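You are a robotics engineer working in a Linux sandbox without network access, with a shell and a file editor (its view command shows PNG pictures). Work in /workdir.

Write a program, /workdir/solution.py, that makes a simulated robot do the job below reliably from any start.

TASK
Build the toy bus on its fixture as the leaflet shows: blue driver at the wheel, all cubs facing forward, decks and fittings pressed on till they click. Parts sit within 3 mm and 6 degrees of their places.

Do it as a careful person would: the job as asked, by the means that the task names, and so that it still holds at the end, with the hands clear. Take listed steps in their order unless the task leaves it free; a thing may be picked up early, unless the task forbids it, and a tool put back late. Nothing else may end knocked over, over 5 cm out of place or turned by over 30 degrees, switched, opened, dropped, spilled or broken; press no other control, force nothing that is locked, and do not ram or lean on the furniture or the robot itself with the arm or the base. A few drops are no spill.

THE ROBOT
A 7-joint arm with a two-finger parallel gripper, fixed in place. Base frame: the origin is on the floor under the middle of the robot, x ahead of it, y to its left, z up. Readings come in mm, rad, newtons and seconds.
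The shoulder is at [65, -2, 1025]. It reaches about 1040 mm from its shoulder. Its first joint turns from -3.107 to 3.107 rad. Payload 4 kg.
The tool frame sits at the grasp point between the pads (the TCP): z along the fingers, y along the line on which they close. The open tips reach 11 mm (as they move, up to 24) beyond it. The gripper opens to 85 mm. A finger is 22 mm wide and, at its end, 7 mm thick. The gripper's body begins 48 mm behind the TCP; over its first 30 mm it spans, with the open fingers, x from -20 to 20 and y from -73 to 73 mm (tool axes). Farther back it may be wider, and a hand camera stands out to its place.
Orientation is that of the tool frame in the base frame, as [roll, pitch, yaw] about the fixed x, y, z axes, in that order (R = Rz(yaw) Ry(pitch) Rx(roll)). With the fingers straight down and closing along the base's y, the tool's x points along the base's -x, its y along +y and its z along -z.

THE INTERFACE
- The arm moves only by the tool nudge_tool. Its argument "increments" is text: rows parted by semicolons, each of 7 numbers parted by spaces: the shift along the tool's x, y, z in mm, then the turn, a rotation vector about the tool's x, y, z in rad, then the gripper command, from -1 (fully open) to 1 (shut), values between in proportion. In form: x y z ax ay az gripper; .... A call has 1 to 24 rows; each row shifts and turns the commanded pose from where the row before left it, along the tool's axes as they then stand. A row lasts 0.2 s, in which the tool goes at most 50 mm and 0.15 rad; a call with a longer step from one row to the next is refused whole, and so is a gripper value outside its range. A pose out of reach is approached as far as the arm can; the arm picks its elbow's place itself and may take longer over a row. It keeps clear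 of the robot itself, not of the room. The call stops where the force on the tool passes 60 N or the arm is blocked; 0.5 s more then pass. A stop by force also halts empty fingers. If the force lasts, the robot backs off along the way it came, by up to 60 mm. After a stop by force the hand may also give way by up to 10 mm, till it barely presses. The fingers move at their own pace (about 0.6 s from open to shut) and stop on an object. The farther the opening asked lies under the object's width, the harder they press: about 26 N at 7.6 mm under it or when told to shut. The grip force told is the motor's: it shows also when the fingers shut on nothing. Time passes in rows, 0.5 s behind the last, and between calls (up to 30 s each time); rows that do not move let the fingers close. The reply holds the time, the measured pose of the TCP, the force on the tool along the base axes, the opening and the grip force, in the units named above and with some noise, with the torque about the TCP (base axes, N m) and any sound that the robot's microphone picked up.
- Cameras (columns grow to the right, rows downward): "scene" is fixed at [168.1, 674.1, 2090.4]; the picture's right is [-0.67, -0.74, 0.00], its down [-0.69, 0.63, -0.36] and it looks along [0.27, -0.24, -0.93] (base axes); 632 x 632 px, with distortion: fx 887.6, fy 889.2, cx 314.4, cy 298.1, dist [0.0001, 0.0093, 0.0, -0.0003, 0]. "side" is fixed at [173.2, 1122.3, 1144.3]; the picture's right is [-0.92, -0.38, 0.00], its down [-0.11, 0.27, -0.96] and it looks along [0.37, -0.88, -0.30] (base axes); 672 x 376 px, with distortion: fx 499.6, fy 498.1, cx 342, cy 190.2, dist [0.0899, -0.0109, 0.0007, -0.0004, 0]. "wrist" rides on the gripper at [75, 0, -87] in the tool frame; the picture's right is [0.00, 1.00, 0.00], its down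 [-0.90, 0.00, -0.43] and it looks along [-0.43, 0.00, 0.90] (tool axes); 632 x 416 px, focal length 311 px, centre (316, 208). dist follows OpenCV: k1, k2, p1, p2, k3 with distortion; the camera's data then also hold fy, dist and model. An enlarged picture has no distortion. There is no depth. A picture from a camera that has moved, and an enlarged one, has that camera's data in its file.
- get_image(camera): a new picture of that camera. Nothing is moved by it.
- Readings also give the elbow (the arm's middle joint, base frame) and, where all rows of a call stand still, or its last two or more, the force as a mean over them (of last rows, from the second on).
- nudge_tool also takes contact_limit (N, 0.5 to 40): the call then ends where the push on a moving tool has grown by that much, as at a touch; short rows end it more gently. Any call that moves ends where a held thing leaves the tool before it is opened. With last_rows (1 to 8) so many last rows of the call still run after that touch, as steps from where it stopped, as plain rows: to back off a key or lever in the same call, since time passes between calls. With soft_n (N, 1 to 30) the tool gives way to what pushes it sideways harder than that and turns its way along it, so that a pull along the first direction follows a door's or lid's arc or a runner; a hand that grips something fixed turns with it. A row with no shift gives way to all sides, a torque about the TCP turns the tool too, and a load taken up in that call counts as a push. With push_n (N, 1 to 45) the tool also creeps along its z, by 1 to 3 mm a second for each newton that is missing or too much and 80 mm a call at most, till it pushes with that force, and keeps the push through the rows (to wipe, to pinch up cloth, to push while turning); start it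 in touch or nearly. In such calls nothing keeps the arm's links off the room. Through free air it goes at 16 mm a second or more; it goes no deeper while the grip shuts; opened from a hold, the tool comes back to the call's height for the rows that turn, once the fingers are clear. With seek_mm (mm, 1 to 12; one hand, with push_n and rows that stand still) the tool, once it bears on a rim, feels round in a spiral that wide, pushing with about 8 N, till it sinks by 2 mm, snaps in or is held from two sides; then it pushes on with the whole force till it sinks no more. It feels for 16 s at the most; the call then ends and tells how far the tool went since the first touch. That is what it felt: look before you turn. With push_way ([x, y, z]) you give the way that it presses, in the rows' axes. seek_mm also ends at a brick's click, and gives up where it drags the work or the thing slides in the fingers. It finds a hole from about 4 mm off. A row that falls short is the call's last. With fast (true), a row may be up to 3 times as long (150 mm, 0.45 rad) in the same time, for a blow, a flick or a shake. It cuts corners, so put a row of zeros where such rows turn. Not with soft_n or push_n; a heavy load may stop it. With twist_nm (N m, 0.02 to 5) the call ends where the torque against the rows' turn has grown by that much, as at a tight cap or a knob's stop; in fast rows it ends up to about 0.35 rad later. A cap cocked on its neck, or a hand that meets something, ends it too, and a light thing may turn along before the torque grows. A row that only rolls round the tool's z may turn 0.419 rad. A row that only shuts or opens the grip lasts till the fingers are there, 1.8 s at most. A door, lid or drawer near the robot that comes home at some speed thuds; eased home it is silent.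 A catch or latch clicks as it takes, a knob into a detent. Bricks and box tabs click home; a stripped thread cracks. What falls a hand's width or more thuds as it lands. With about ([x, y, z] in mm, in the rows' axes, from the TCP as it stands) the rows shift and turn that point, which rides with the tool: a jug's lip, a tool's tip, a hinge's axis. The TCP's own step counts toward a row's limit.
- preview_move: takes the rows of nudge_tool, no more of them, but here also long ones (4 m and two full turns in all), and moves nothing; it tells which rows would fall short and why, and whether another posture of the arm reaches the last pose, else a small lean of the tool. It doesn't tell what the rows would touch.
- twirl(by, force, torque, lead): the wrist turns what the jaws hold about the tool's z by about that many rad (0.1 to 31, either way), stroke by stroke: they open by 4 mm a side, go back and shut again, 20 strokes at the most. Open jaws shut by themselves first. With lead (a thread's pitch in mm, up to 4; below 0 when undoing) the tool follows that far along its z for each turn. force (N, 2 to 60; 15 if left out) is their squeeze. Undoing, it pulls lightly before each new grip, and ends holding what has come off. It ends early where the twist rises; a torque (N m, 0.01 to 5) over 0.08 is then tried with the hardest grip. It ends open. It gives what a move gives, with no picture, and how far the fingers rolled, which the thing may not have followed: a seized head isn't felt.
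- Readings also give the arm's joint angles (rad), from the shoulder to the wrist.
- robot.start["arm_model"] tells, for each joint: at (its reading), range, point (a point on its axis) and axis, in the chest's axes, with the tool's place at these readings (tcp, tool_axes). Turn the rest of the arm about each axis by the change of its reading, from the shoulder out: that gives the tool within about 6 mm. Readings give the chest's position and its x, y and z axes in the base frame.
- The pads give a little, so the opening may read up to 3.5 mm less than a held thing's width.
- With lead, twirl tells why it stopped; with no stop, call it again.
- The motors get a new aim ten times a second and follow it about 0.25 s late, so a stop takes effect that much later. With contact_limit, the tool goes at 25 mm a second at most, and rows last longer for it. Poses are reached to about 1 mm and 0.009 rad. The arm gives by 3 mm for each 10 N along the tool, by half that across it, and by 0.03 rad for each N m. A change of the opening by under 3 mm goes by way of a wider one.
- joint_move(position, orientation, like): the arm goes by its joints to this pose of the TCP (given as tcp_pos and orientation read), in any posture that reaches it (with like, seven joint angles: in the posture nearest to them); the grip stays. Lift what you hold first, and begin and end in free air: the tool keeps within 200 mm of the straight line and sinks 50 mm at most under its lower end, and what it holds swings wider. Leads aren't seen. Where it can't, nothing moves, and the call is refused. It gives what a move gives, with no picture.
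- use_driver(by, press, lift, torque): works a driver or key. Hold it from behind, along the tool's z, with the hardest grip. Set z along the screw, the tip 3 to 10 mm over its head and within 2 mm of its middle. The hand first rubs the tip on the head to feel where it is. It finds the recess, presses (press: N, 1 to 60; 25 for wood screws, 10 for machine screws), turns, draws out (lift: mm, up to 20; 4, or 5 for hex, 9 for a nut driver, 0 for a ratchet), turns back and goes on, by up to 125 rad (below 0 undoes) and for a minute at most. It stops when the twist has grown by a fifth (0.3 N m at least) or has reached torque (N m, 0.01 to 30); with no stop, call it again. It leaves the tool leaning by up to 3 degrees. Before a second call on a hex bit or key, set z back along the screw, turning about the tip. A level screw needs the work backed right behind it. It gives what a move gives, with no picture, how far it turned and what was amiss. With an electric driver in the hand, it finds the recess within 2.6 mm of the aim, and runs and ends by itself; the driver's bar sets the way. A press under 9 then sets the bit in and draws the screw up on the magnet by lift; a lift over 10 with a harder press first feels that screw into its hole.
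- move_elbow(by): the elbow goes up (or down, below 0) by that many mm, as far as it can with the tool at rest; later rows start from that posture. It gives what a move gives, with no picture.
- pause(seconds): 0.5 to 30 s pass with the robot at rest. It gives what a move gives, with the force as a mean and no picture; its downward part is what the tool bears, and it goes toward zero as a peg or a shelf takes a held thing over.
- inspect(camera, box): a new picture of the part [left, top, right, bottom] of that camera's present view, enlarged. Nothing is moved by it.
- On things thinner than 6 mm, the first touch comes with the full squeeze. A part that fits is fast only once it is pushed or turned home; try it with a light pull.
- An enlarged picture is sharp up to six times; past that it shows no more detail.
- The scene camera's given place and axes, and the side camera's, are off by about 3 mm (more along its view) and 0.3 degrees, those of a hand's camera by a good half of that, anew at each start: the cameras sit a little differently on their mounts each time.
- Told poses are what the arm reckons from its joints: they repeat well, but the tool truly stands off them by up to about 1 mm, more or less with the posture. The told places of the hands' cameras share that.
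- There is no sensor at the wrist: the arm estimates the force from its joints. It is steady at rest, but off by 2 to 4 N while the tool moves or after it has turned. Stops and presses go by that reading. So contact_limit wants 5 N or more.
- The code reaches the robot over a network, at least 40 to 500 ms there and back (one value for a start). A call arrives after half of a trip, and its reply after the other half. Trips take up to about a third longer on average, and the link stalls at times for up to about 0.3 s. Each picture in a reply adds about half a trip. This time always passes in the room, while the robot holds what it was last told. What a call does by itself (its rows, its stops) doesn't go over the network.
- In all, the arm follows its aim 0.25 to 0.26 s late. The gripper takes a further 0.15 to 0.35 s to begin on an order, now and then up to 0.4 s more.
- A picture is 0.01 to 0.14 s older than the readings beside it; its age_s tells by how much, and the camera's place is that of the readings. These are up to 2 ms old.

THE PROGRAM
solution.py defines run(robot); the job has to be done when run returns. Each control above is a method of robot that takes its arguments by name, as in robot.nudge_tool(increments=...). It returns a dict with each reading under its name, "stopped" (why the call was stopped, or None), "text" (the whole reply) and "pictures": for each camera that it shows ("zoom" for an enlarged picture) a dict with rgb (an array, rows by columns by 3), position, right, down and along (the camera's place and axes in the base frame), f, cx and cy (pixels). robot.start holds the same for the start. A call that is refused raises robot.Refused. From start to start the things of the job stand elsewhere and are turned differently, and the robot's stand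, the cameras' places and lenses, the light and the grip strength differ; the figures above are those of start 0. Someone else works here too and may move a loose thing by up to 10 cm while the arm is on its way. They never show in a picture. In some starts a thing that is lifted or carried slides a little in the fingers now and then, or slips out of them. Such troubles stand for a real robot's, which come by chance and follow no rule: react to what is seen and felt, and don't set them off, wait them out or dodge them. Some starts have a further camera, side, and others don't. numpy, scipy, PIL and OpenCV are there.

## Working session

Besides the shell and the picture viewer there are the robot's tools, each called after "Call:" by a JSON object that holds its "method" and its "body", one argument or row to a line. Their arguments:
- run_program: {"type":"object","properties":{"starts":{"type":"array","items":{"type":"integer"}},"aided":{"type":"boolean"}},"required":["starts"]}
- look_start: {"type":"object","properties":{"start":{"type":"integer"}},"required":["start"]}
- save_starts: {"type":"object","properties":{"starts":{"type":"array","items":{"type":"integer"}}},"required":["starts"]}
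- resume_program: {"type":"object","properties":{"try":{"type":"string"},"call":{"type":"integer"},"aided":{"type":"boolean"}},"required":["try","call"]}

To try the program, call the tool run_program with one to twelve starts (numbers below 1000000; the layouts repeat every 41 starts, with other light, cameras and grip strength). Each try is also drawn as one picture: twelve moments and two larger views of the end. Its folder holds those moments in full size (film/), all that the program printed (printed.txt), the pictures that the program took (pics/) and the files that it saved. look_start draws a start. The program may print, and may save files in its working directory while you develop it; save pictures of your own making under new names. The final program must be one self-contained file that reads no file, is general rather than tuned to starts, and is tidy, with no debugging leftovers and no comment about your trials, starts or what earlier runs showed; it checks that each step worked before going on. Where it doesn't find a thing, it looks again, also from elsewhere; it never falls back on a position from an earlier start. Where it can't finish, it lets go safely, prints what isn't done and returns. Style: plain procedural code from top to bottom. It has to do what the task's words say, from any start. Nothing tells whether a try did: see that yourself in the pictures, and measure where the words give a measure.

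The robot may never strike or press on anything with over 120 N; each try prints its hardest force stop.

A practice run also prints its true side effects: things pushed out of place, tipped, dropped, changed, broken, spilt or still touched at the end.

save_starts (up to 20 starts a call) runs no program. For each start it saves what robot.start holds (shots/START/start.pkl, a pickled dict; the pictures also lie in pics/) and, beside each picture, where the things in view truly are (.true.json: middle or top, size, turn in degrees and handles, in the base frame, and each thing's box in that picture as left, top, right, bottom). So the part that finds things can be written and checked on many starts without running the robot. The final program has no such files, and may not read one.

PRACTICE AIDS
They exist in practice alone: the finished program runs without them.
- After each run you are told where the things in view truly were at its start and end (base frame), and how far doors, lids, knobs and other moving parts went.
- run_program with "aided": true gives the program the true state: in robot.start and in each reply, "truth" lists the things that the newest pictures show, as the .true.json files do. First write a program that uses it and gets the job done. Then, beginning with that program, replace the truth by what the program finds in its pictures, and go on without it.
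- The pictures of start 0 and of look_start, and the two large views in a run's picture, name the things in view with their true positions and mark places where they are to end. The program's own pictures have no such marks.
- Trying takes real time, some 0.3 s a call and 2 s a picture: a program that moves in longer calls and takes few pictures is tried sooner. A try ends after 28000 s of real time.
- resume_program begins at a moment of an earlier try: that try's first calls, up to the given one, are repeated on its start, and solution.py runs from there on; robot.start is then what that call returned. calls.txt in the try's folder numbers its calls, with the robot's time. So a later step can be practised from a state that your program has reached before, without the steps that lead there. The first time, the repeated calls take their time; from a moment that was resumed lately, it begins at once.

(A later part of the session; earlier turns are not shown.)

```bash
cd /workdir && cat src/30_fit.py src/35_find.py
```

```text
# ---------------------------------------------------------------- fitting shapes to pictures

def project(view, points):
    p = apply(inverse(view["pose"]), points)
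    return p[..., :2] / np.maximum(p[..., 2:], 1e-3) * view["f"] + view["centre"]


def on_level(view, pixels, z):
    """Where the rays through these pixels meet the height z."""
    flat = (np.asarray(pixels, float) - view["centre"]) / view["f"]
    rays = np.concatenate([flat, np.ones_like(flat[..., :1])], -1) @ view["pose"][:3, :3].T
    eye = view["pose"][:3, 3]
    return eye + rays * (z - eye[2]) / rays[..., 2:]


def camera_matrix(view):
    """The matrix that takes a direction in the base frame to a pixel."""
    return np.vstack([np.c_[np.eye(2) * view["f"], view["centre"]], UP]) @ view["pose"][:3, :3].T


def inside(view, pixels, border=2):
    rows, columns = view["rgb"].shape[:2]
    return ((pixels >= border) & (pixels <= [columns - 1 - border, rows - 1 - border])).all(-1)


def sample(image, pixels):
    pixels = np.ascontiguousarray(pixels, np.float32)
    return cv2.remap(image, pixels, None, cv2.INTER_LINEAR, borderMode=cv2.BORDER_REPLICATE)


def slopes(view):
    """The picture's gradients of brightness and of two colour differences, and the level of their noise."""
    if "slopes" not in view:
        log = np.log(cv2.GaussianBlur(view["rgb"].astype(np.float32), (0, 0), 1.1) + 25)
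        mixed = log @ np.array([[1 / 3, 1, 0.5], [1 / 3, -1, 0.5], [1 / 3, 0, -1]], np.float32)
        gx, gy = cv2.Scharr(mixed, -1, 1, 0) / 32, cv2.Scharr(mixed, -1, 0, 1) / 32
        view["slopes"] = gx, gy, 0.004 + 2 * np.median(np.linalg.norm(gx[::3, ::3], axis=2))
    return view["slopes"]


def edge_peaks(view, pixels, normals, reach):
    """Offsets (pixels along the normals) and strengths (0 to 1) of the picture's edges near these points."""
    gx, gy, noise = slopes(view)
    steps = np.arange(-reach - 1, reach + 2)
    line = pixels[:, None] + steps[:, None] * normals[:, None]
    nx, ny = normals[:, None, :1], normals[:, None, 1:]
    sx, sy = sample(gx, line), sample(gy, line)
    across = np.linalg.norm(sx * nx + sy * ny, axis=2)
    lengthwise = np.linalg.norm(sy * nx - sx * ny, axis=2)
    left, mid, right = across[:, :-2], across[:, 1:-1], across[:, 2:]
    clean = np.maximum(mid - 1.5 * lengthwise[:, 1:-1], 0)
    strength = clean ** 2 / (clean ** 2 + noise ** 2) * clean ** 0.15 / 0.05 ** 0.15
    strength *= (mid >= left) & (mid > right) & inside(view, line[:, 1:-1])
    shift = 0.5 * (left - right) / np.minimum(left - 2 * mid + right, -1e-9)
    return steps[1:-1] + np.clip(shift, -0.5, 0.5), np.minimum(strength, 1.0)


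def trace(shape, T, view, others=(), count=400):
    """The shape's visible edge points: base frame places, pixels, normals in the picture, and their pitch."""
    eye = view["pose"][:3, 3]
    pairs, part, pitch = edge_samples(shape, apply(inverse(T), eye), count)
    a, b = apply(T, shape["corners"][pairs.T])
    points = a + (b - a) * part[:, None]
    pixels = project(view, points)
    normals = unit(project(view, points + 0.1 * unit(b - a)) - pixels) @ np.array([[0, 1], [-1, 0]])
    keep = inside(view, pixels, 4)
    if "seen" in view:
        keep[keep] = view["seen"][tuple(pixels[keep].astype(int).T[::-1])]
    keep[keep] = ~hidden(points[keep], eye, [(shape, T), *others, *view["blockers"]])
    return points[keep], pixels[keep], normals[keep], pitch


def sensitivity(view, points, normals, frame):
    """Pixels that edge points move along their normals for each mm and degree that they move in the frame."""
    base, local = project(view, points), apply(inverse(frame), points)
    moved = [project(view, apply(frame @ twist(step), local)) for step in np.eye(6) * 0.01]
    return np.stack([((m - base) * normals).sum(1) / 0.01 for m in moved], 1)


def pixels_per_mm(view, point):
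    return view["f"] / np.linalg.norm(point - view["pose"][:3, 3])


def pivot(shape, T, axes):
    return pose(apply(T, shape["middle"]), turn=axes)


def search(shape, T, views, span, others=(), axes=np.eye(3)):
    """The pose within the span (six half ranges, mm and degrees along the axes) that covers most edges."""
    span, frame = np.array(span, float), pivot(shape, T, axes)
    traced = []
    for view in views:
        points, pixels, normals, _ = trace(shape, T, view, others, 260)
        if len(points) > 10:
            traced.append((view, pixels, normals, sensitivity(view, points, normals, frame),
                           pixels_per_mm(view, frame[:3, 3])))
    if not traced:
        return T
    effect = np.max([np.percentile(np.abs(J), 85, axis=0) / scale for *_, J, scale in traced], 0) * span
    pitch = 0.3
    while np.prod(2 * np.ceil(effect / pitch) + 1) > 25000:
        pitch *= 1.1
    ranges = [np.linspace(-s, s, 2 * int(np.ceil(e / pitch)) + 1) for s, e in zip(span, effect)]
    steps = np.stack(np.meshgrid(*ranges), -1).reshape(-1, 6).astype(np.float32)
    score = np.zeros(len(steps))
    for view, pixels, normals, J, scale in traced:
        reach = int((np.abs(J) @ span).max()) + 2
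        _, strength = edge_peaks(view, pixels, normals, reach)
        width = max(1.0, 0.7 * pitch * scale)
        near = strength.copy()
        for k in range(1, min(int(2.5 * width) + 1, reach)):
            fade = np.exp(-0.5 * (k / width) ** 2)
            near[:, k:] = np.maximum(near[:, k:], fade * strength[:, :-k])
            near[:, :-k] = np.maximum(near[:, :-k], fade * strength[:, k:])
        index = (steps @ J.T.astype(np.float32) + (reach + 0.5)).astype(np.int32)
        index += np.arange(len(J), dtype=np.int32) * near.shape[1]
        score += near.astype(np.float32).ravel()[index].sum(1)
    score *= 1 - 0.03 * (steps ** 2 / np.maximum(span, 1e-6) ** 2).mean(1)
    return frame @ twist(steps[score.argmax()].astype(float)) @ inverse(frame) @ T


def match(view, pixels, normals, width):
    """For each point, the offset of the best edge within about the width, and how well it agrees (0 to 1)."""
    offsets, strength = edge_peaks(view, pixels, normals, int(3 * width) + 1)
    weight = strength * np.exp(-0.5 * (offsets / width) ** 2)
    rows, best = np.arange(len(pixels)), weight.argmax(1)
    return offsets[rows, best], weight[rows, best]


def refine(shape, T, views, slack, others=(), axes=np.eye(3), widths=(0.8, 0.5, 0.35, 0.25, 0.2, 0.2)):
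    """The pose pulled onto the nearest edges, and its agreement. Slack is the doubt in each freedom."""
    slack, total, agreement = np.maximum(slack, 1e-4), np.zeros(6), 0.0
    for width in widths:
        frame = pivot(shape, T, axes)
        normal, target, weights = np.diag(1 / slack ** 2), -total / slack ** 2, []
        for view in views:
            points, pixels, normals, _ = trace(shape, T, view, others)
            if len(points) < 10:
                continue
            scale = pixels_per_mm(view, frame[:3, 3])
            offset, weight = match(view, pixels, normals, max(width * scale, 1.0))
            J = sensitivity(view, points, normals, frame) / scale
            normal = normal + 2 * J.T @ (J * weight[:, None])
            target = target + 2 * J.T @ (weight * offset / scale)
            weights.append(weight)
        if not weights:
            return T, 0.0
        step = np.linalg.solve(normal, target)
        total += step
        T = frame @ twist(step) @ inverse(frame) @ T
        agreement = np.concatenate(weights).mean()
    return T, agreement


def evidence(shape, T, views, others=(), width=0.3):
    """The length of edges that the views bear out, less a fifth of all that should show."""
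    total = 0.0
    for view in views:
        _, pixels, normals, pitch = trace(shape, T, view, others)
        if len(pixels):
            total += pitch * (match(view, pixels, normals, max(width * pixels_per_mm(view, T[:3, 3]), 1.0))[1] - 0.2).sum()
    return total


# ---------------------------------------------------------------- finding things on the table

HUES = {"red": (340, 372, 0.35), "orange": (8, 32, 0.5), "yellow": (32, 62, 0.3), "green": (95, 170, 0.3),
        "cyan": (170, 208, 0.15), "blue": (200, 245, 0.35), "purple": (255, 305, 0.22)}
SHIRTS = ("blue", "green", "orange")

# What there is to find, in the order of the search: how many, and what gives each away.
STOCK = {"leaflet": (1, "print"), "chassis": (1, "blue"), "lower deck": (1, "red"), "upper deck": (1, "yellow"),
         "wheel set": (2, "dark"), "fixture": (1, "bulk"), "stand": (1, "bulk"), "bonnet": (1, "yellow"),
         "cub": (6, "purple"), "flower": (1, "purple"), "windscreen": (1, "cyan"), "steering wheel": (1, "dark"),
         "pillar": (4, "edges"), "ballast": (1, "edges")}
FURNITURE = ("leaflet", "stand", "fixture")


def pixel_grid(columns, rows):
    return np.stack(np.meshgrid(columns, rows), -1)


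def stitch(tiles, whole, zoom=3):
    """One sharp view from enlarged pictures of a fixed camera, each shaded like the whole picture."""
    size = tuple(zoom * n for n in whole["rgb"].shape[1::-1])
    view = dict(whole, f=whole["f"] * zoom, centre=(whole["centre"] + 0.5) * zoom - 0.5, rgb=cv2.resize(whole["rgb"], size))
    for tile in tiles:
        shape = tile["rgb"].shape[1::-1]
        grid = pixel_grid(*[(np.arange(40) + 0.5) * n / 40 - 0.5 for n in shape])
        there = sample(cv2.blur(whole["rgb"], (3, 3)), (grid - tile["centre"]) * whole["f"] / tile["f"] + whole["centre"])
        gain = median_filter((there + 1.0) / (sample(cv2.blur(tile["rgb"], (9, 9)), grid) + 1.0), (9, 9, 1))
        rgb = np.clip(tile["rgb"] * cv2.resize(cv2.blur(gain, (5, 5)), shape), 0, 255).astype(np.uint8)
        ratio = view["f"] / tile["f"]
        cv2.warpAffine(rgb, np.c_[np.eye(2) * ratio, view["centre"] - ratio * tile["centre"]], size, view["rgb"],
                       cv2.INTER_LINEAR, cv2.BORDER_TRANSPARENT)
    return view


def paint_maps(rgb, table):
    """For each paint, where the picture shows it, judged against the colour of the table."""
    hue, strength, light = cv2.split(cv2.cvtColor((rgb / table).astype(np.float32), cv2.COLOR_RGB2HSV))
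    maps = {name: ((hue - low) % 360 < high - low) & (strength > least) & (light > 0.25)
            for name, (low, high, least) in HUES.items()}
    maps.update(black=(light < 0.8) & (strength < 0.4), white=(light > 1.1) & (strength < 0.25),
                grey=strength < 0.25, shirt=np.any([maps[name] for name in SHIRTS], 0),
                cream=(light > 0.9) & (strength > 0.06) & (strength < 0.4) & (hue > 10) & (hue < 70))
    return maps


def table_colour(view, point):
    if "bare" not in view:
        return np.full(3, np.median(view["rgb"][::8, ::8]))
    return sample(view["bare"]["rgb"], project(view["bare"], point)[None, None])[0, 0]


def from_above(view, middle, radius, scale):
    """The view as if its camera looked straight down, cut to a square round the middle; scale is pixels a mm."""
    eye, size = view["pose"][:3, 3], 2 * int(radius * scale) + 1
    top = dict(pose=pose(eye, turn=np.diag([1.0, -1, -1])), f=scale * (eye[2] - middle[2]), centre=np.zeros(2),
               blockers=view["blockers"], table=table_colour(view, middle))
    top["centre"] = size // 2 - project(top, middle)
    fine = max(1, round(pixels_per_mm(view, middle) / scale))
    finer = dict(top, f=top["f"] * fine, centre=(top["centre"] + 0.5) * fine - 0.5)
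    warp = camera_matrix(view) @ np.linalg.inv(camera_matrix(finer))
    rgb = cv2.warpPerspective(view["rgb"], warp, (size * fine,) * 2, flags=cv2.INTER_LINEAR | cv2.WARP_INVERSE_MAP,
                              borderMode=cv2.BORDER_REPLICATE)
    top["rgb"] = cv2.resize(rgb, (size, size), interpolation=cv2.INTER_AREA)
    top["seen"] = inside(view, project(view, on_level(top, pixel_grid(*[np.arange(size)] * 2), middle[2])))
    return top


def paint_samples(shape, T, view, others=()):
    """Pixels spread over the shape, by the paint that should show there."""
    eye, corners = view["pose"][:3, 3], project(view, apply(T, shape["corners"]))
    pixels = pixel_grid(*np.linspace(corners.min(0), corners.max(0), 20).T).reshape(-1, 2)
    pixels = pixels[inside(view, pixels)]
    points, back = on_level(view, pixels, T[2, 3] - 100), inverse(T)
    depth, solid = first_hits(shape, apply(back, eye), apply(back, points), 0.3)
    keep = solid >= 0
    keep[keep] = ~hidden(eye + (points[keep] - eye) * depth[keep, None], eye, [*others, *view["blockers"]])
    paints = shape["paints"][solid]
    found = {name: pixels[keep & (paints == name)] for name in set(shape["paints"])}
    return {name: there for name, there in found.items() if len(there) >= max(2, 0.07 * keep.sum())}


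def paint_share(maps, pixels):
    return maps[tuple(np.round(pixels).astype(int).T[::-1])].mean()


def sweep(shape, turns, view, seed, reach, others=()):
    """The likeliest few poses, each in one of the turns, resting at the seed's height and within reach of it."""
    scale = min(2.4, 40 / shape["radius"])
    top = from_above(view, seed, reach + 1.6 * shape["radius"] + 10 / scale, scale)
    gx, gy, noise = slopes(top)
    maps = {name: cv2.blur(there * top["seen"].astype(np.float32), (3, 3)) for name, there in paint_maps(top["rgb"], top["table"]).items()}
    for k in range(8):
        x, y, _ = level(22.5 * k).astype(np.float32)
        clean = np.maximum(np.linalg.norm(gx * x + gy * y, axis=2) - 1.5 * np.linalg.norm(gy * x - gx * y, axis=2), 0)
        maps[k] = clean / (clean + noise) * top["seen"]
    n, everywhere = int(reach * scale), np.ones_like(top["seen"])

    def gather(keys, pixels):
        total = np.zeros((2 * n + 1, 2 * n + 1), np.float32)
        for key, (x, y) in zip(keys, np.round(pixels).astype(int)):
            total += maps[key][y - n:y + n + 1, x - n:x + n + 1]
        return total / max(len(pixels), 1)

    best = []
    for turn in turns:
        T = pose(seed - turn @ shape["middle"], turn=turn)
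        T[2, 3] = seed[2] - (shape["corners"] @ turn[2]).min() - 0.2
        _, pixels, normals, _ = trace(shape, T, dict(top, seen=everywhere), others, 140)
        keep = inside(top, pixels, n + 1)
        edges = gather(np.round(np.degrees(np.arctan2(*normals[keep].T[::-1])) / 22.5).astype(int) % 8, pixels[keep])
        paints = [gather([name] * len(there), there[inside(top, there, n + 1)])
                  for name, there in paint_samples(shape, T, top, others).items()]
        score = edges * (0.3 + sum(paints) / max(len(paints), 1))
        y, x = np.unravel_index(score.argmax(), score.shape)
        shrink = 1 - shape["middle"][2] / (view["pose"][2, 3] - seed[2])
        best.append((score.max(), pose(np.array([x - n, n - y, 0]) * shrink / scale) @ T))
    likely = []
    for _, T in sorted(best, key=lambda pair: -pair[0]):
        if len(likely) < 3 and all(np.trace(T[:3, :3].T @ other[:3, :3]) < 2.9 for other in likely):
            likely.append(T)
    return likely


def turned(shape, T, yaw):
    """The pose turned about the shape's own upright line through its middle."""
    return T @ pose(shape["middle"], yaw) @ pose(-shape["middle"])


def turns_of(shape, rest):
    period = max(shape["period"], 1) if abs(rest[2, 2]) > 0.99 else 360
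    return [pose(yaw=yaw)[:3, :3] @ rest for yaw in np.arange(0, period, 6 if shape["radius"] > 50 else 15)]


def relief(things, table):
    """A function that tells for points how high the things, or the table, stand there."""
    def cells(points):
        return tuple(np.clip(points[:, :2] / 2 + 400.5, 0, 999).astype(int).T)

    heights = np.full((1000, 1000), table, np.float32)
    points = cloud(thing for thing in things if thing["kind"] != "leaflet")
    np.maximum.at(heights, cells(points), points[:, 2])
    heights = cv2.morphologyEx(heights, cv2.MORPH_CLOSE, np.ones((3, 3)))
    return lambda points: heights[cells(points)]


def come_to_rest(shape, T, ground, steps=(0.2, 0.15, 0.1, 0.03, 0)):
    """The pose into which the shape would sink and tip on the ground, by steps of at most so many rad."""
    local, weight = np.vstack([shape["skin"][::6], shape["corners"]]), shape["skin"].mean(0)
    for step in steps:
        points, centre = apply(T, local), apply(T, weight)
        tips = pixel_grid(*[np.linspace(-step, step, 9)] * 2).reshape(-1, 2)
        lifts = (ground(points) - points[:, 2] - tips @ (points - centre)[:, :2].T).max(1)
        best = np.argmin(lifts + 0.3 * np.linalg.norm(tips, axis=1))
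        T = pose(centre) @ twist([0, 0, lifts[best], *np.degrees([tips[best, 1], -tips[best, 0]]), 0]) @ pose(-centre) @ T
    return T


def righted(shape, T):
    """The most upright of the poses that look the same as T."""
    rolls = np.arange(0, 360, shape["roll"])
    roll = rolls[np.argmax(T[2, 2] * np.cos(np.radians(rolls)) + T[2, 0] * np.sin(np.radians(rolls)))]
    return T @ pose(shape["middle"]) @ twist([0, 0, 0, 0, roll, 0]) @ pose(-shape["middle"])


def resting_turns(shape):
    """The turns in which the shape may rest: upright, on its sides and on its head."""
    turns = [np.eye(3)]
    for yaw, lean in [(yaw, 85) for yaw in range(0, shape["period"] or 1, 90)] + [(45, 160)]:
        T = pose(turn=Rotation.from_euler("zy", [yaw, lean], degrees=True).as_matrix())
        turn = righted(shape, come_to_rest(shape, T, lambda points: 0, [0.2] * 9 + [0.1, 0.05, 0.02, 0.01]))[:3, :3]
        ups = [apply(pose(yaw=spin), turn[2]) for spin in range(0, 360, shape["period"] or 10)]
        if (np.array(ups) @ np.array(turns)[:, 2].T).max() < 0.8:
            turns.append(turn)
    return turns


def judge(shape, T, view, others=()):
    """The pose pulled onto the picture's edges, and how well edges and paints bear it out (0 to 1)."""
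    scale = min(pixels_per_mm(view, T[:3, 3]), 300 / shape["radius"])
    top = from_above(view, apply(T, shape["middle"]), 1.2 * shape["radius"] + 12, scale)
    doubt = max(1.5, shape["radius"] / 25)
    T = search(shape, T, [top], (doubt, doubt, 0, 0, 0, 4 if shape["period"] else 0), others)
    T, agreement = refine(shape, T, [top], (5, 5, 0, 0, 0, 8), others, widths=np.geomspace(0.8, 0.4, 4) * max(1, doubt / 4))
    maps = paint_maps(top["rgb"], top["table"])
    shares = [paint_share(maps[name], there) for name, there in paint_samples(shape, T, top, others).items()]
    return T, agreement * (0.3 + 0.7 * np.mean(shares or [0]))


def shirt_votes(T, view, others=()):
    """How much of a cub's shirt shows each of the shirt colours."""
    there = paint_samples(SHAPES["cub"], T, view, others).get("shirt", np.zeros((0, 2)))
    maps = paint_maps(sample(view["rgb"], there[None]), table_colour(view, T[:3, 3])) if len(there) else {}
    return {name: maps[name].sum() / (len(there) + 10) if maps else 0.0 for name in SHIRTS}


def table_top(top):
    """The bare table's pixels in a view from above (the largest plain area), and those that it surrounds."""
    gx, gy, noise = slopes(top)
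    rough = np.sqrt((gx ** 2 + gy ** 2).sum(2)) > 2 * noise
    plain = top["seen"] & (distance_transform_edt(~rough) > 3)
    _, labels, stats, _ = cv2.connectedComponentsWithStats(plain.astype(np.uint8), connectivity=4)
    plain = labels == 1 + stats[1:, cv2.CC_STAT_AREA].argmax()
    closed = distance_transform_edt(distance_transform_edt(~np.pad(plain, 40)) < 32)[40:-40, 40:-40] > 31
    return plain, binary_fill_holes(closed | plain) & top["seen"]


def spread(image, sigma):
    """A wide blur, done on a smaller copy."""
    step = max(1.0, sigma / 3)
    small = cv2.resize(image.astype(np.float32), None, fx=1 / step, fy=1 / step, interpolation=cv2.INTER_AREA)
    return cv2.resize(cv2.GaussianBlur(small, (0, 0), sigma / step), image.shape[1::-1])


def blot(mask, view, thing):
    """Clears the pixels of the mask that the thing accounts for."""
    shape, T = SHAPES[thing["kind"]], thing["T"]
    rim = int((5 + shape["radius"] ** 2 / 8000) * pixels_per_mm(view, T[:3, 3]))
    for solid in shape["solids"]:
        outline = cv2.convexHull(np.round(project(view, apply(T, solid))).astype(np.int32))
        cv2.polylines(cv2.fillConvexPoly(mask, outline, 0), [outline], True, 0, rim)


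def as_blockers(things):
    return [(SHAPES[thing["kind"]], thing["T"]) for thing in things]


def corners_of(thing):
    return apply(thing["T"], SHAPES[thing["kind"]]["corners"])


def middle_of(thing):
    return apply(thing["T"], SHAPES[thing["kind"]]["middle"])


def skin_of(thing):
    return apply(thing["T"], SHAPES[thing["kind"]]["skin"])


def cloud(things):
    return np.vstack([np.zeros((0, 3))] + [skin_of(thing) for thing in things])


def clashes(thing, things):
    """Whether the thing would stand partly inside any of the things."""
    points = skin_of(thing)[::3]
    for shape, T in as_blockers(things):
        local = apply(inverse(T), points)
        local = local[np.linalg.norm(local - shape["middle"], axis=1) < shape["radius"]]
        if sum(((local @ planes[:, :3].T + planes[:, 3]).max(1) < -0.7).sum() for planes in shape["planes"]) > 0.02 * len(points):
            return True
    return False


def best_near(kind, view, seed, things, rest=np.eye(3), ground=None):
    """The best fitting thing of this kind near the seed that rests in this way; with a ground, also on other things."""
    shape = SHAPES[kind]
    turns = turns_of(shape, rest)
    near = as_blockers(thing for thing in things if np.linalg.norm(thing["T"][:3, 3] - seed) < 200)
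    if kind == "leaflet":
        turns = [turn for turn in turns if turn[:, 0] @ unit(seed * [1, 1, 0]) > 0.5]
        for reach in (200, 120):
            seed = np.r_[apply(sweep(shape, turns, view, seed, reach)[0], shape["middle"])[:2], seed[2]]
    guesses = sweep(shape, turns, view, seed, min(0.8 * shape["radius"] + 6, 80), near if kind == "stand" else ())
    judged = sorted((judge(shape, T, view, near) for T in guesses), key=lambda pair: -pair[1])
    if shape["period"] == 360 and kind != "leaflet":
        judged.append(judge(shape, turned(shape, judged[0][0], 180), view, near))
    found = [thing for T, score in judged if not clashes(thing := dict(kind=kind, T=T, score=score), things)]
    for T in guesses if ground else ():
        middle = apply(T, shape["middle"])
        rise = apply(come_to_rest(shape, T, ground), shape["middle"])[2] - middle[2]
        if abs(rise) > 2:
            T = pose(on_level(view, project(view, middle), middle[2] + rise) - middle) @ T
            T, score = judge(shape, come_to_rest(shape, T, ground), view, near)
            found.append(dict(kind=kind, T=T, score=score))
    return max(found, key=lambda thing: thing["score"], default=dict(score=0))


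def changes(view, before):
    """The view with a map of what has changed (0 to 1) since the earlier one in the place of its picture."""
    now, then = (np.log(cv2.GaussianBlur(one["rgb"].astype(np.float32), (0, 0), 1) + 25) for one in (view, before))
    change = np.linalg.norm(now - then - np.median(now - then, (0, 1)), axis=2)
    least = max(0.12, 4 * np.median(change))
    return dict(view, rgb=np.clip(change / least - 1, 0, 1).astype(np.float32))


def lacking(things):
    counts = {kind: count - sum(thing["kind"] == kind for thing in things) for kind, (count, _) in STOCK.items()}
    return {kind: count for kind, count in counts.items() if count > 0}


def find_fallen(kind, view, ray, things, changed):
    """The best fitting thing of this kind, in any posture, at about the place that the ray from the camera meets."""
    shape, ground = SHAPES[kind], relief(things, ray[-1, 2])
    met = ray[np.argmax(ground(ray) > ray[:, 2] - 0.5)]
    seed = np.r_[on_level(view, project(view, met), met[2] + shape["middle"][2])[:2], met[2]]
    best = dict(score=0)
    for rest in resting_turns(shape):
        thing = best_near(kind, view, seed, things, rest, ground if changed else None)
        if thing["score"] and changed:
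            share = sample(changed["rgb"], project(changed, skin_of(thing))[None]).mean()
            thing["score"] *= 0.6 + 0.6 * share if lies_on_table(thing, ray[-1, 2]) else 1.2 * share
        best = max(best, thing, key=lambda thing: thing["score"])
        if best["score"] > 0.7:
            break
    return best


def lies_on_table(thing, table):
    return corners_of(thing)[:, 2].min() < table + 4.5


def find_things(view, middle, radius, things, fallen=False, mistaken=()):
    """Adds to the things those of the stock that are lacking and show in the view, near this middle of the table.

    Gives the view from above, and in it the pixels of the table on which nothing unknown stands.
    """
    top = from_above(view, middle, radius, 0.8)
    plain, table = table_top(top)
    bare = spread(top["rgb"] * plain[..., None], 50) + 0.01 * np.median(top["rgb"][plain], 0)
    view["bare"] = dict(top, rgb=(bare / (spread(plain, 50)[..., None] + 0.01)).astype(np.float32))
    signs = paint_maps(top["rgb"], view["bare"]["rgb"])
    gx, gy, noise = slopes(top)
    edges = np.sqrt((gx ** 2 + gy ** 2).sum(2)) > 4 * noise
    signs.update(edges=edges, bulk=~plain, dark=signs["black"] & edges,
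                 print=edges * spread(signs["white"], 8) * (top["seen"] & ~table & (distance_transform_edt(~table) < 200)))
    changed, free = view.get("changes"), table.astype(np.float32)
    fresh = free * from_above(changed, middle, radius, 0.8)["rgb"] if changed else 0 * free
    for thing in things:
        blot(free, top, thing)

    def accept(thing):
        things.append(thing)
        blot(free, top, thing)
        blot(fresh, top, thing)

    def worth(thing):
        return thing["score"] - 0.15 * sum(one["kind"] == thing["kind"] and clashes(thing, [one]) for one in mistaken)

    def seeds(kind, count):
        """The pixels at which the kind's sign shows best on the free table, then those that have changed most."""
        size = SHAPES[kind]["radius"]
        for sign, mask in ((signs[STOCK[kind][1]], 1 if kind == "leaflet" else free), (fresh, 1)):
            untried = np.ones_like(free)
            for _ in range(count + (2 + 2 * fallen if size > 40 else 10)):
                for thing in doubtful:
                    cv2.circle(untried, np.int32(project(top, middle_of(thing))), int(size), 0, -1)
                density = (spread(sign * mask, 0.35 * size) - spread(sign * mask, 1.2 * size)) * untried
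                y, x = np.unravel_index(density.argmax(), density.shape)
                if density[y, x] < 0.01 or kind not in lacking(things):
                    break
                cv2.circle(untried, (int(x), int(y)), int(0.55 * size), 0, -1)
                yield x, y

    for kind, count in lacking(things).items():
        shape, doubtful = SHAPES[kind], []
        for x, y in seeds(kind, count):
            if fallen and kind not in FURNITURE:
                ray = np.array([on_level(top, (x, y), middle[2] + rise) for rise in range(150, -1, -2)])
                thing = find_fallen(kind, view, ray, things, changed)
            else:
                seed = on_level(top, (x, y), middle[2] + shape["middle"][2])
                thing = best_near(kind, view, np.r_[seed[:2], middle[2] + 3 * (kind == "wheel set")], things)
            if thing["score"] > 0.3 and worth(thing) > 0.6:
                accept(thing)
            elif thing["score"] > 0.3:
                doubtful.append(thing)
        for thing in sorted(doubtful, key=worth, reverse=True):
            if kind in lacking(things) and worth(thing) > 0.25 and not clashes(thing, [one for one in things if one["kind"] == kind or not fallen]):
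                accept(thing)
    return top, table & ((distance_transform_edt(~plain) < 5) | (distance_transform_edt(~table | (free > 0)) < 14))
```

```bash
cd /workdir && cat src/40_arm.py src/45_look.py
```

```text
# ---------------------------------------------------------------- the arm

CAMERA = pose((75, 0, -87), turn=np.array([[0, 1, 0], [-0.9023, 0, -0.431], [-0.431, 0, 0.9023]]).T)
REACH = (262, 712)
ASIDE = -55
RANDOM = np.random.default_rng(0)
STATE = {}


class Setback(Exception):
    """A step didn't go as planned."""


def aim(place, heading, lean=(0, 0, 0)):
    """The tool pointing down with its x (the camera's side) along the heading, leant by a rotation vector."""
    turn = Rotation.from_rotvec(lean, degrees=True) * Rotation.from_euler("xz", [180, heading], degrees=True)
    return pose(place, turn=turn.as_matrix())


def raised(T, rise):
    return pose((0, 0, rise)) @ T


def bearing(v):
    return np.degrees(np.arctan2(v[1], v[0]))


def wrist_of(T):
    """The wrist's place as seen from the shoulder."""
    return T[:3, 3] - STATE["hand length"] * T[:3, 2] - STATE["shoulder"]


def polar(T):
    """A tool pose as the wrist's distance and bearing, the TCP's height, the roll, and the lean aside and inward."""
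    wrist = wrist_of(T)
    axis = np.cross([0, 0, -1], T[:3, 2])
    lean = unit(axis) * np.degrees(np.arctan2(np.linalg.norm(axis), -T[2, 2]))
    heading = yaw_of(Rotation.from_rotvec(-lean, degrees=True).as_matrix() @ T[:3, :3])
    return np.array([np.hypot(*wrist[:2]), bearing(wrist), T[2, 3], wrap(heading - bearing(wrist)),
                     *apply(pose(yaw=-bearing(wrist)), lean)[:2]])


def from_polar(p):
    distance, azimuth, height, roll, *lean = p
    T = aim((0, 0, 0), azimuth + roll, apply(pose(yaw=azimuth), [*lean, 0]))
    T[:3, 3] = STATE["shoulder"] + level(azimuth) * distance + STATE["hand length"] * T[:3, 2]
    T[2, 3] = height
    return T


def in_reach(T):
    """Whether the arm gets to this pose with its elbow up and its wrist's joints well within their ranges."""
    wrist, (upper, fore) = wrist_of(T), STATE["arm lengths"]
    distance, azimuth = np.linalg.norm(wrist), bearing(wrist)
    if not REACH[0] < distance < REACH[1] or abs(azimuth) > 120:
        return False
    dip = np.arccos(wrist[2] / distance) + np.arccos((fore ** 2 + distance ** 2 - upper ** 2) / (2 * fore * distance))
    joints = Rotation.from_euler("ZY", [np.radians(azimuth), dip]).as_matrix().T @ T[:3, :3]
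    bend, roll = np.degrees(np.arccos(np.clip(joints[2, 2], -1, 1))), polar(T)[3]
    last = roll + wrap(bearing(joints[2]) - roll)
    return 10 < bend < 110 and abs(bearing(joints[:, 2])) < 110 and max(abs(roll), abs(last)) < 160


def way_through(goals, stride):
    """Poses from the first goal through the others, on arcs round the robot and at most a row apart."""
    way = [goals[0]]
    for goal in goals[1:]:
        start, end = polar(way[-1]), polar(goal)
        rough = [from_polar(p) for p in np.linspace(start, end, 5)]
        steps = np.array([untwist(inverse(a) @ b) for a, b in zip(rough, rough[1:])])
        rows = 4 * np.max(np.linalg.norm(steps.reshape(4, 2, 3), axis=2) / [stride, 7.5])
        way += [from_polar(p) for p in np.linspace(start, end, int(np.ceil(rows - 0.01)) + 1)[1:]]
    return way


def note(reply):
    STATE["tool"] = pose(reply["tcp_pos"], turn=Rotation.from_euler("xyz", reply["orientation"]).as_matrix())
    STATE["width"], STATE["joints"] = reply["gripper_width"], reply["joint angles"]
    STATE["clicks"] += len(re.findall("snap|click", str(reply.get("heard"))))
    STATE["popped"] |= "pop" in str(reply.get("heard"))
    if STATE["held"]:
        STATE["held"]["T"] = STATE["tool"] @ STATE["hold"]
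    return reply


def wait():
    """Gives the arm and the fingers time to catch up with their orders."""
    note(STATE["robot"].pause(seconds=0.6))


def send(steps, **options):
    """Runs rows of six numbers (mm and degrees in the tool's axes) with the present grip order."""
    for first in range(0, len(steps), 24):
        rows, aimed = [], STATE["aimed"]
        for step in steps[first:first + 24]:
            rows.append(" ".join("%.5f" % v for v in [*step[:3], *np.radians(step[3:]), STATE["grip"]]))
            aimed = aimed @ twist(step)
        reply = note(STATE["robot"].nudge_tool(increments="; ".join(rows), **options))
        if not reply["stopped"] and np.abs(untwist(inverse(aimed) @ STATE["tool"])).max() > 2:
            wait()
        # The arm doesn't tell its commanded pose: it is reckoned here and drawn toward the readings.
        off = untwist(inverse(aimed) @ STATE["tool"])
        astray = reply["stopped"] or np.abs(off).max() > 2.5
        STATE["aimed"] = aimed @ twist(off * (1.0 if astray else 0.25))
        if reply["stopped"]:
            break
    return reply


def move(*goals, stride=42.0, **options):
    way = way_through([STATE["aimed"], *goals], stride)
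    return send([untwist(inverse(a) @ b) for a, b in zip(way, way[1:])] + [np.zeros(6)], **options)


def go(*goals):
    """Moves through free air, and checks that the tool got there."""
    for way in (goals, goals[-1:]):
        stopped = move(*way)["stopped"]
        if stopped:
            raise Setback("the arm was %s" % stopped)
        if np.abs(untwist(inverse(goals[-1]) @ STATE["tool"])).max() < 4:
            return
    STATE["wound up"] = True
    raise Setback("the arm didn't get to its goal")


def set_grip(width):
    STATE["grip"] = float(np.clip(1 - width / 42.5, -1, 1))
    send([np.zeros(6)])
    if abs(STATE["width"] - width) > 2:
        wait()


# ---------------------------------------------------------------- the room that the hand needs

def tip_reach(width):
    """How far the fingertips stand beyond the TCP at this opening."""
    return np.sqrt(57.15 ** 2 - (width / 2 - 6) ** 2) - 32.9


def hand_boxes(width):
    """Ranges of x, |y| and z that hold pads, their backs, knuckles, links, palm, wrist, plug and camera."""
    w, tip = width / 2, tip_reach(width)
    return np.array([[-11, 11, w, w + 7.5, tip - 38, tip], [-8, 8, w + 7.5, w + 14, tip - 38, tip - 6.5],
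                     [-14, 14, w + 3, w + 32, tip - 58, tip - 36], [-20, 20, w + 3, 73, -95, tip - 50],
                     [-20, 20, 0, 73, -95, -48], [-42, 42, 0, 42, -330, -85], [-57, -35, 0, 17, -112, -72],
                     [35, 97, 0, 14, -112, -75]])


def distance_to(boxes, points):
    """The least distance between boxes and points, 30 at the most."""
    low, high = boxes[:, None, 0::2], boxes[:, None, 1::2]
    points = points[((points > low.min(0) - 30) & (points < high.max(0) + 30)).all(1)]
    return np.sqrt((np.maximum(low - points, points - high).clip(0) ** 2).sum(2).min(initial=900))


def clearance(tool, width, points):
    local = apply(inverse(tool), points)
    local[:, 1] = np.abs(local[:, 1])
    return distance_to(hand_boxes(width), local)


def hand_bottom(tool, width):
    boxes = hand_boxes(width)
    boxes[:, 2] = -boxes[:, 3]
    return tool[2, 3] + (boxes.reshape(-1, 3, 2) * tool[2, :3, None]).min(2).sum(1).min()


def bottom_of(kind, T):
    return apply(T, SHAPES[kind]["corners"])[:, 2].min()


def others(*these):
    return [thing for thing in STATE["things"] if not any(thing is this for this in these)]


def height_of(tool):
    """How high the hand, together with what it holds, is above the table."""
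    held = bottom_of(STATE["held"]["kind"], tool @ STATE["hold"]) if STATE["held"] else np.inf
    return min(hand_bottom(tool, STATE["width"]), held) - STATE["table"]


def passing_room(tool, points):
    """The clearance of the hand together with what it holds."""
    room = min(clearance(tool, STATE["width"], points), height_of(tool) - 15)
    if STATE["held"]:
        corners = SHAPES[STATE["held"]["kind"]]["corners"]
        bounds = np.c_[corners.min(0), corners.max(0)].reshape(1, 6)
        room = min(room, distance_to(bounds, apply(inverse(tool @ STATE["hold"]), points)))
    return room


def cruising(T, rise, radius):
    """The two poses by which the tool leaves T for a height over the table: straight up, then drawn in."""
    lift, wrist, reach = max(rise - height_of(T), 0), wrist_of(T), REACH[1] - 2
    headroom = np.sqrt(max(reach ** 2 - wrist[:2] @ wrist[:2], 0)) - wrist[2]
    high = polar(raised(T, lift))
    high[0] = min(high[0], radius, np.sqrt(reach ** 2 - (wrist[2] + lift) ** 2))
    return [raised(T, np.clip(headroom, 0, lift)), from_polar(high)]


def travel(goal):
    """Goes to the goal by the lowest way that keeps clear of all things, with the elbow up."""
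    if abs(STATE["joints"][2]) > 0.35:
        note(STATE["robot"].move_elbow(by=150))
    points = cloud(others(STATE["held"]))
    points = points[points[:, 2] > STATE["table"] + 12][::3]
    best = None
    for radius, rise in itertools.product((800, 540, 440), (65, 95, 125, 160, 200)):
        vias = cruising(STATE["aimed"], rise, radius) + cruising(goal, rise, radius)[::-1]
        room = min(passing_room(T, points) for T in way_through(vias, 25))
        if not best or room > best[0]:
            best = room, vias
        if room > 11:
            break
    go(*best[1], goal)


# ---------------------------------------------------------------- looking

def make_view(picture, mount=np.eye(4)):
    axes = np.stack([picture["right"], picture["down"], picture["along"]], 1)
    told = pose(picture["position"], turn=Rotation.from_matrix(axes).as_matrix())
    return dict(rgb=picture["rgb"], told=told, pose=told @ mount, f=picture["f"],
                centre=np.array([picture["cx"], picture["cy"]]) - 0.5, blockers=[])


def enlarged(camera, left_top_right_bottom, mount=np.eye(4)):
    reply = STATE["robot"].inspect(camera=camera, box=[int(round(v)) for v in left_top_right_bottom])
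    return make_view(reply["pictures"]["zoom"], mount)


def pads_shape(width):
    a, tip = np.linspace(0, np.pi / 2, 5), tip_reach(width)
    half = [(10.9, tip - 37.6), *zip(5.6 + 5.3 * np.cos(a), tip - 5.3 + 5.3 * np.sin(a))]
    return build([("grey", np.array([[u * x, side * (width / 2 + y), z] for x, z in half for u in (-1, 1)
                                     for y in (0.05, 6.65)])) for side in (-1, 1)])


def hand_view(points, margin=8.0):
    """An enlarged picture of these points from the hand camera, which knows what the fingers hide."""
    whole = dict(STATE["wrist view"], pose=STATE["tool"] @ CAMERA @ STATE["mount"])
    size, pixels = np.array(whole["rgb"].shape[1::-1], float), project(whole, points)
    low, high = np.clip(pixels.min(0), 0, size), np.clip(pixels.max(0), 0, size)
    span = size * np.clip(((high - low + 2 * margin * pixels_per_mm(whole, points.mean(0))) / size).max(), 1 / 6, 1)
    corner = np.clip((low + high - span) / 2, 0, size - span)
    view = enlarged("wrist", [*corner, *(corner + span)], STATE["mount"])
    view["tool"] = view["told"] @ inverse(CAMERA)
    planes = [np.c_[np.vstack([-np.eye(3), np.eye(3)]) * [1, side, 1], np.r_[ranges[0::2], -ranges[1::2]] - 0.5]
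              for ranges in hand_boxes(STATE["width"])[:5] for side in (-1, 1)]
    view["blockers"] = [(dict(planes=planes), view["tool"])]
    return view


def around(thing, reach=60):
    """The other things that come within this reach of the thing."""
    return [other for other in others(thing) if np.linalg.norm(middle_of(other) - middle_of(thing))
            < reach + SHAPES[other["kind"]]["radius"] + SHAPES[thing["kind"]]["radius"]]


def viewpoints(thing, distance):
    """Free tool poses that show the thing from about this distance, each with its share of the thing in sight."""
    middle, points = middle_of(thing), cloud(others(STATE["held"]))[::3]
    azimuth, blockers = bearing(middle - STATE["shoulder"]), as_blockers(around(thing, 150))
    targets = skin_of(thing)[::len(SHAPES[thing["kind"]]["skin"]) // 60]
    found = []
    for roll in range(-135, 136, 45):
        for lean, further in itertools.product((0, -15, -28, -40, 15), (0, 40, 80)):
            T = aim(middle, azimuth + roll, level(azimuth + 90) * lean) @ pose((0, 0, -distance - further))
            if in_reach(T) and hand_bottom(T, 85) > STATE["table"] + 60 and clearance(T, 85, points) > 14:
                found.append((T, 1 - hidden(targets, apply(T, CAMERA[:3, 3]), blockers).mean()))
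                break
    if not found:
        raise Setback("there is no place from which to see the " + thing["kind"])
    return found


def two_views(thing, margin):
    """Pictures of the thing from two sides that lie well apart."""
    middle = middle_of(thing)

    def worth(pair):
        (a, seen_a), (b, seen_b) = pair
        sight_a, sight_b = (unit(apply(T, CAMERA[:3, 3]) - middle) for T in (a, b))
        detour = abs(polar(a)[3] - polar(STATE["tool"])[3]) + abs(polar(a)[3] - polar(b)[3])
        return np.linalg.norm(sight_a - sight_b) + 0.7 * min(seen_a, seen_b) - detour / 2000

    views = []
    for T, _ in max(itertools.product(viewpoints(thing, 75 + 0.3 * SHAPES[thing["kind"]]["radius"]), repeat=2), key=worth):
        travel(T)
        views.append(hand_view(corners_of(thing), margin))
    return views


def park(azimuth):
    travel(from_polar([400, azimuth, STATE["shoulder"][2] + 10, 0, 0, 0]))


def glance(azimuth):
    """The scene camera's picture, with the arm parked to one side."""
    park(azimuth)
    return make_view(STATE["robot"].get_image(camera="scene")["pictures"]["scene"], STATE["scene mount"])


def survey(azimuth):
    """A sharp view of the whole table, which knows what has changed since a pick that went wrong began."""
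    whole = glance(azimuth)
    size = np.array(whole["rgb"].shape[1::-1])
    corners = [np.array(tile) * (size - 2) / 3 for tile in itertools.product(range(3), repeat=2)]
    view = stitch([enlarged("scene", [*corner, *(corner + (size + 4) / 3)]) for corner in corners], whole)
    if azimuth == ASIDE and STATE["earlier view"]:
        view["changes"] = changes(whole, STATE["earlier view"])
    return view


def calibrate(fixture):
    """Finds how the hand camera truly sits, the table's height and the fixture's pose; the rest follows the fixture."""
    shape, first_guess = SHAPES["fixture"], fixture["T"]
    set_grip(50)
    views = []
    for T, _ in viewpoints(fixture, 140)[::2]:
        travel(T)
        views.append(hand_view(corners_of(fixture), 16))
    pads = pads_shape(STATE["width"])
    close = dict(hand_view(apply(STATE["tool"], pads["corners"]), 6), blockers=[])
    seeming = search(pads, close["tool"], [close], (5, 5, 7, 0, 0, 0))
    seeming, _ = refine(pads, seeming, [close], (3, 3, 3, 0, 0, 0))
    mount = inverse(close["told"]) @ close["tool"] @ inverse(seeming) @ close["told"]
    for view in views:
        view["pose"] = view["told"] @ mount
    guesses = [search(shape, first_guess @ pose(yaw=yaw), views, (20, 20, 8, 0, 0, 2)) for yaw in (0, 180)]
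    guesses = [search(shape, T, views, (4, 4, 4, 0, 0, 1)) for T in guesses]
    T, _ = max((refine(shape, T, views, (3, 3, 3, 0, 0, 2), widths=(1, 0.8, 0.6)) for T in guesses), key=lambda fit: fit[1])
    doubt = np.array([3, 3, 3, 0.3, 0.3, 0.3, 5, 5, 5, 0.001, 0.001, 2])
    for width in (1, 0.8, 0.6, 0.45, 0.35, 0.25, 0.2, 0.2):
        frame = pivot(shape, T, np.eye(3))
        normal, target, agreements = np.diag(1 / doubt ** 2), np.zeros(12), []
        for model, place, view in [(shape, T, view) for view in views] + [(pads, close["tool"], close)]:
            view["pose"] = view["told"] @ mount
            points, pixels, normals, _ = trace(model, place, view, count=700)
            scale = pixels_per_mm(view, place[:3, 3])
            offset, weight = match(view, pixels, normals, max(width * scale, 1.0))
            J = np.c_[-sensitivity(view, points, normals, view["pose"]),
                      sensitivity(view, points, normals, frame) * (model is shape)] / scale
            normal += J.T @ (J * weight[:, None])
            target += J.T @ (weight * offset / scale)
            agreements.append(weight.mean())
        step = np.linalg.solve(normal, target)
        mount, T = mount @ twist(step[:6]), frame @ twist(step[6:]) @ inverse(frame) @ T
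    if min(np.mean(agreements), agreements[-1]) < 0.35:
        raise Setback("the hand camera doesn't make out the fixture and the fingers")
    shift, scene = pose(T[:3, 3] - first_guess[:3, 3]), STATE["scene view"]["pose"]
    for thing in STATE["things"]:
        thing["T"] = shift @ thing["T"]
    fixture.update(T=T, measured=True)
    STATE.update({"mount": mount, "table": T[2, 3], "scene mount": inverse(scene) @ shift @ scene})
```

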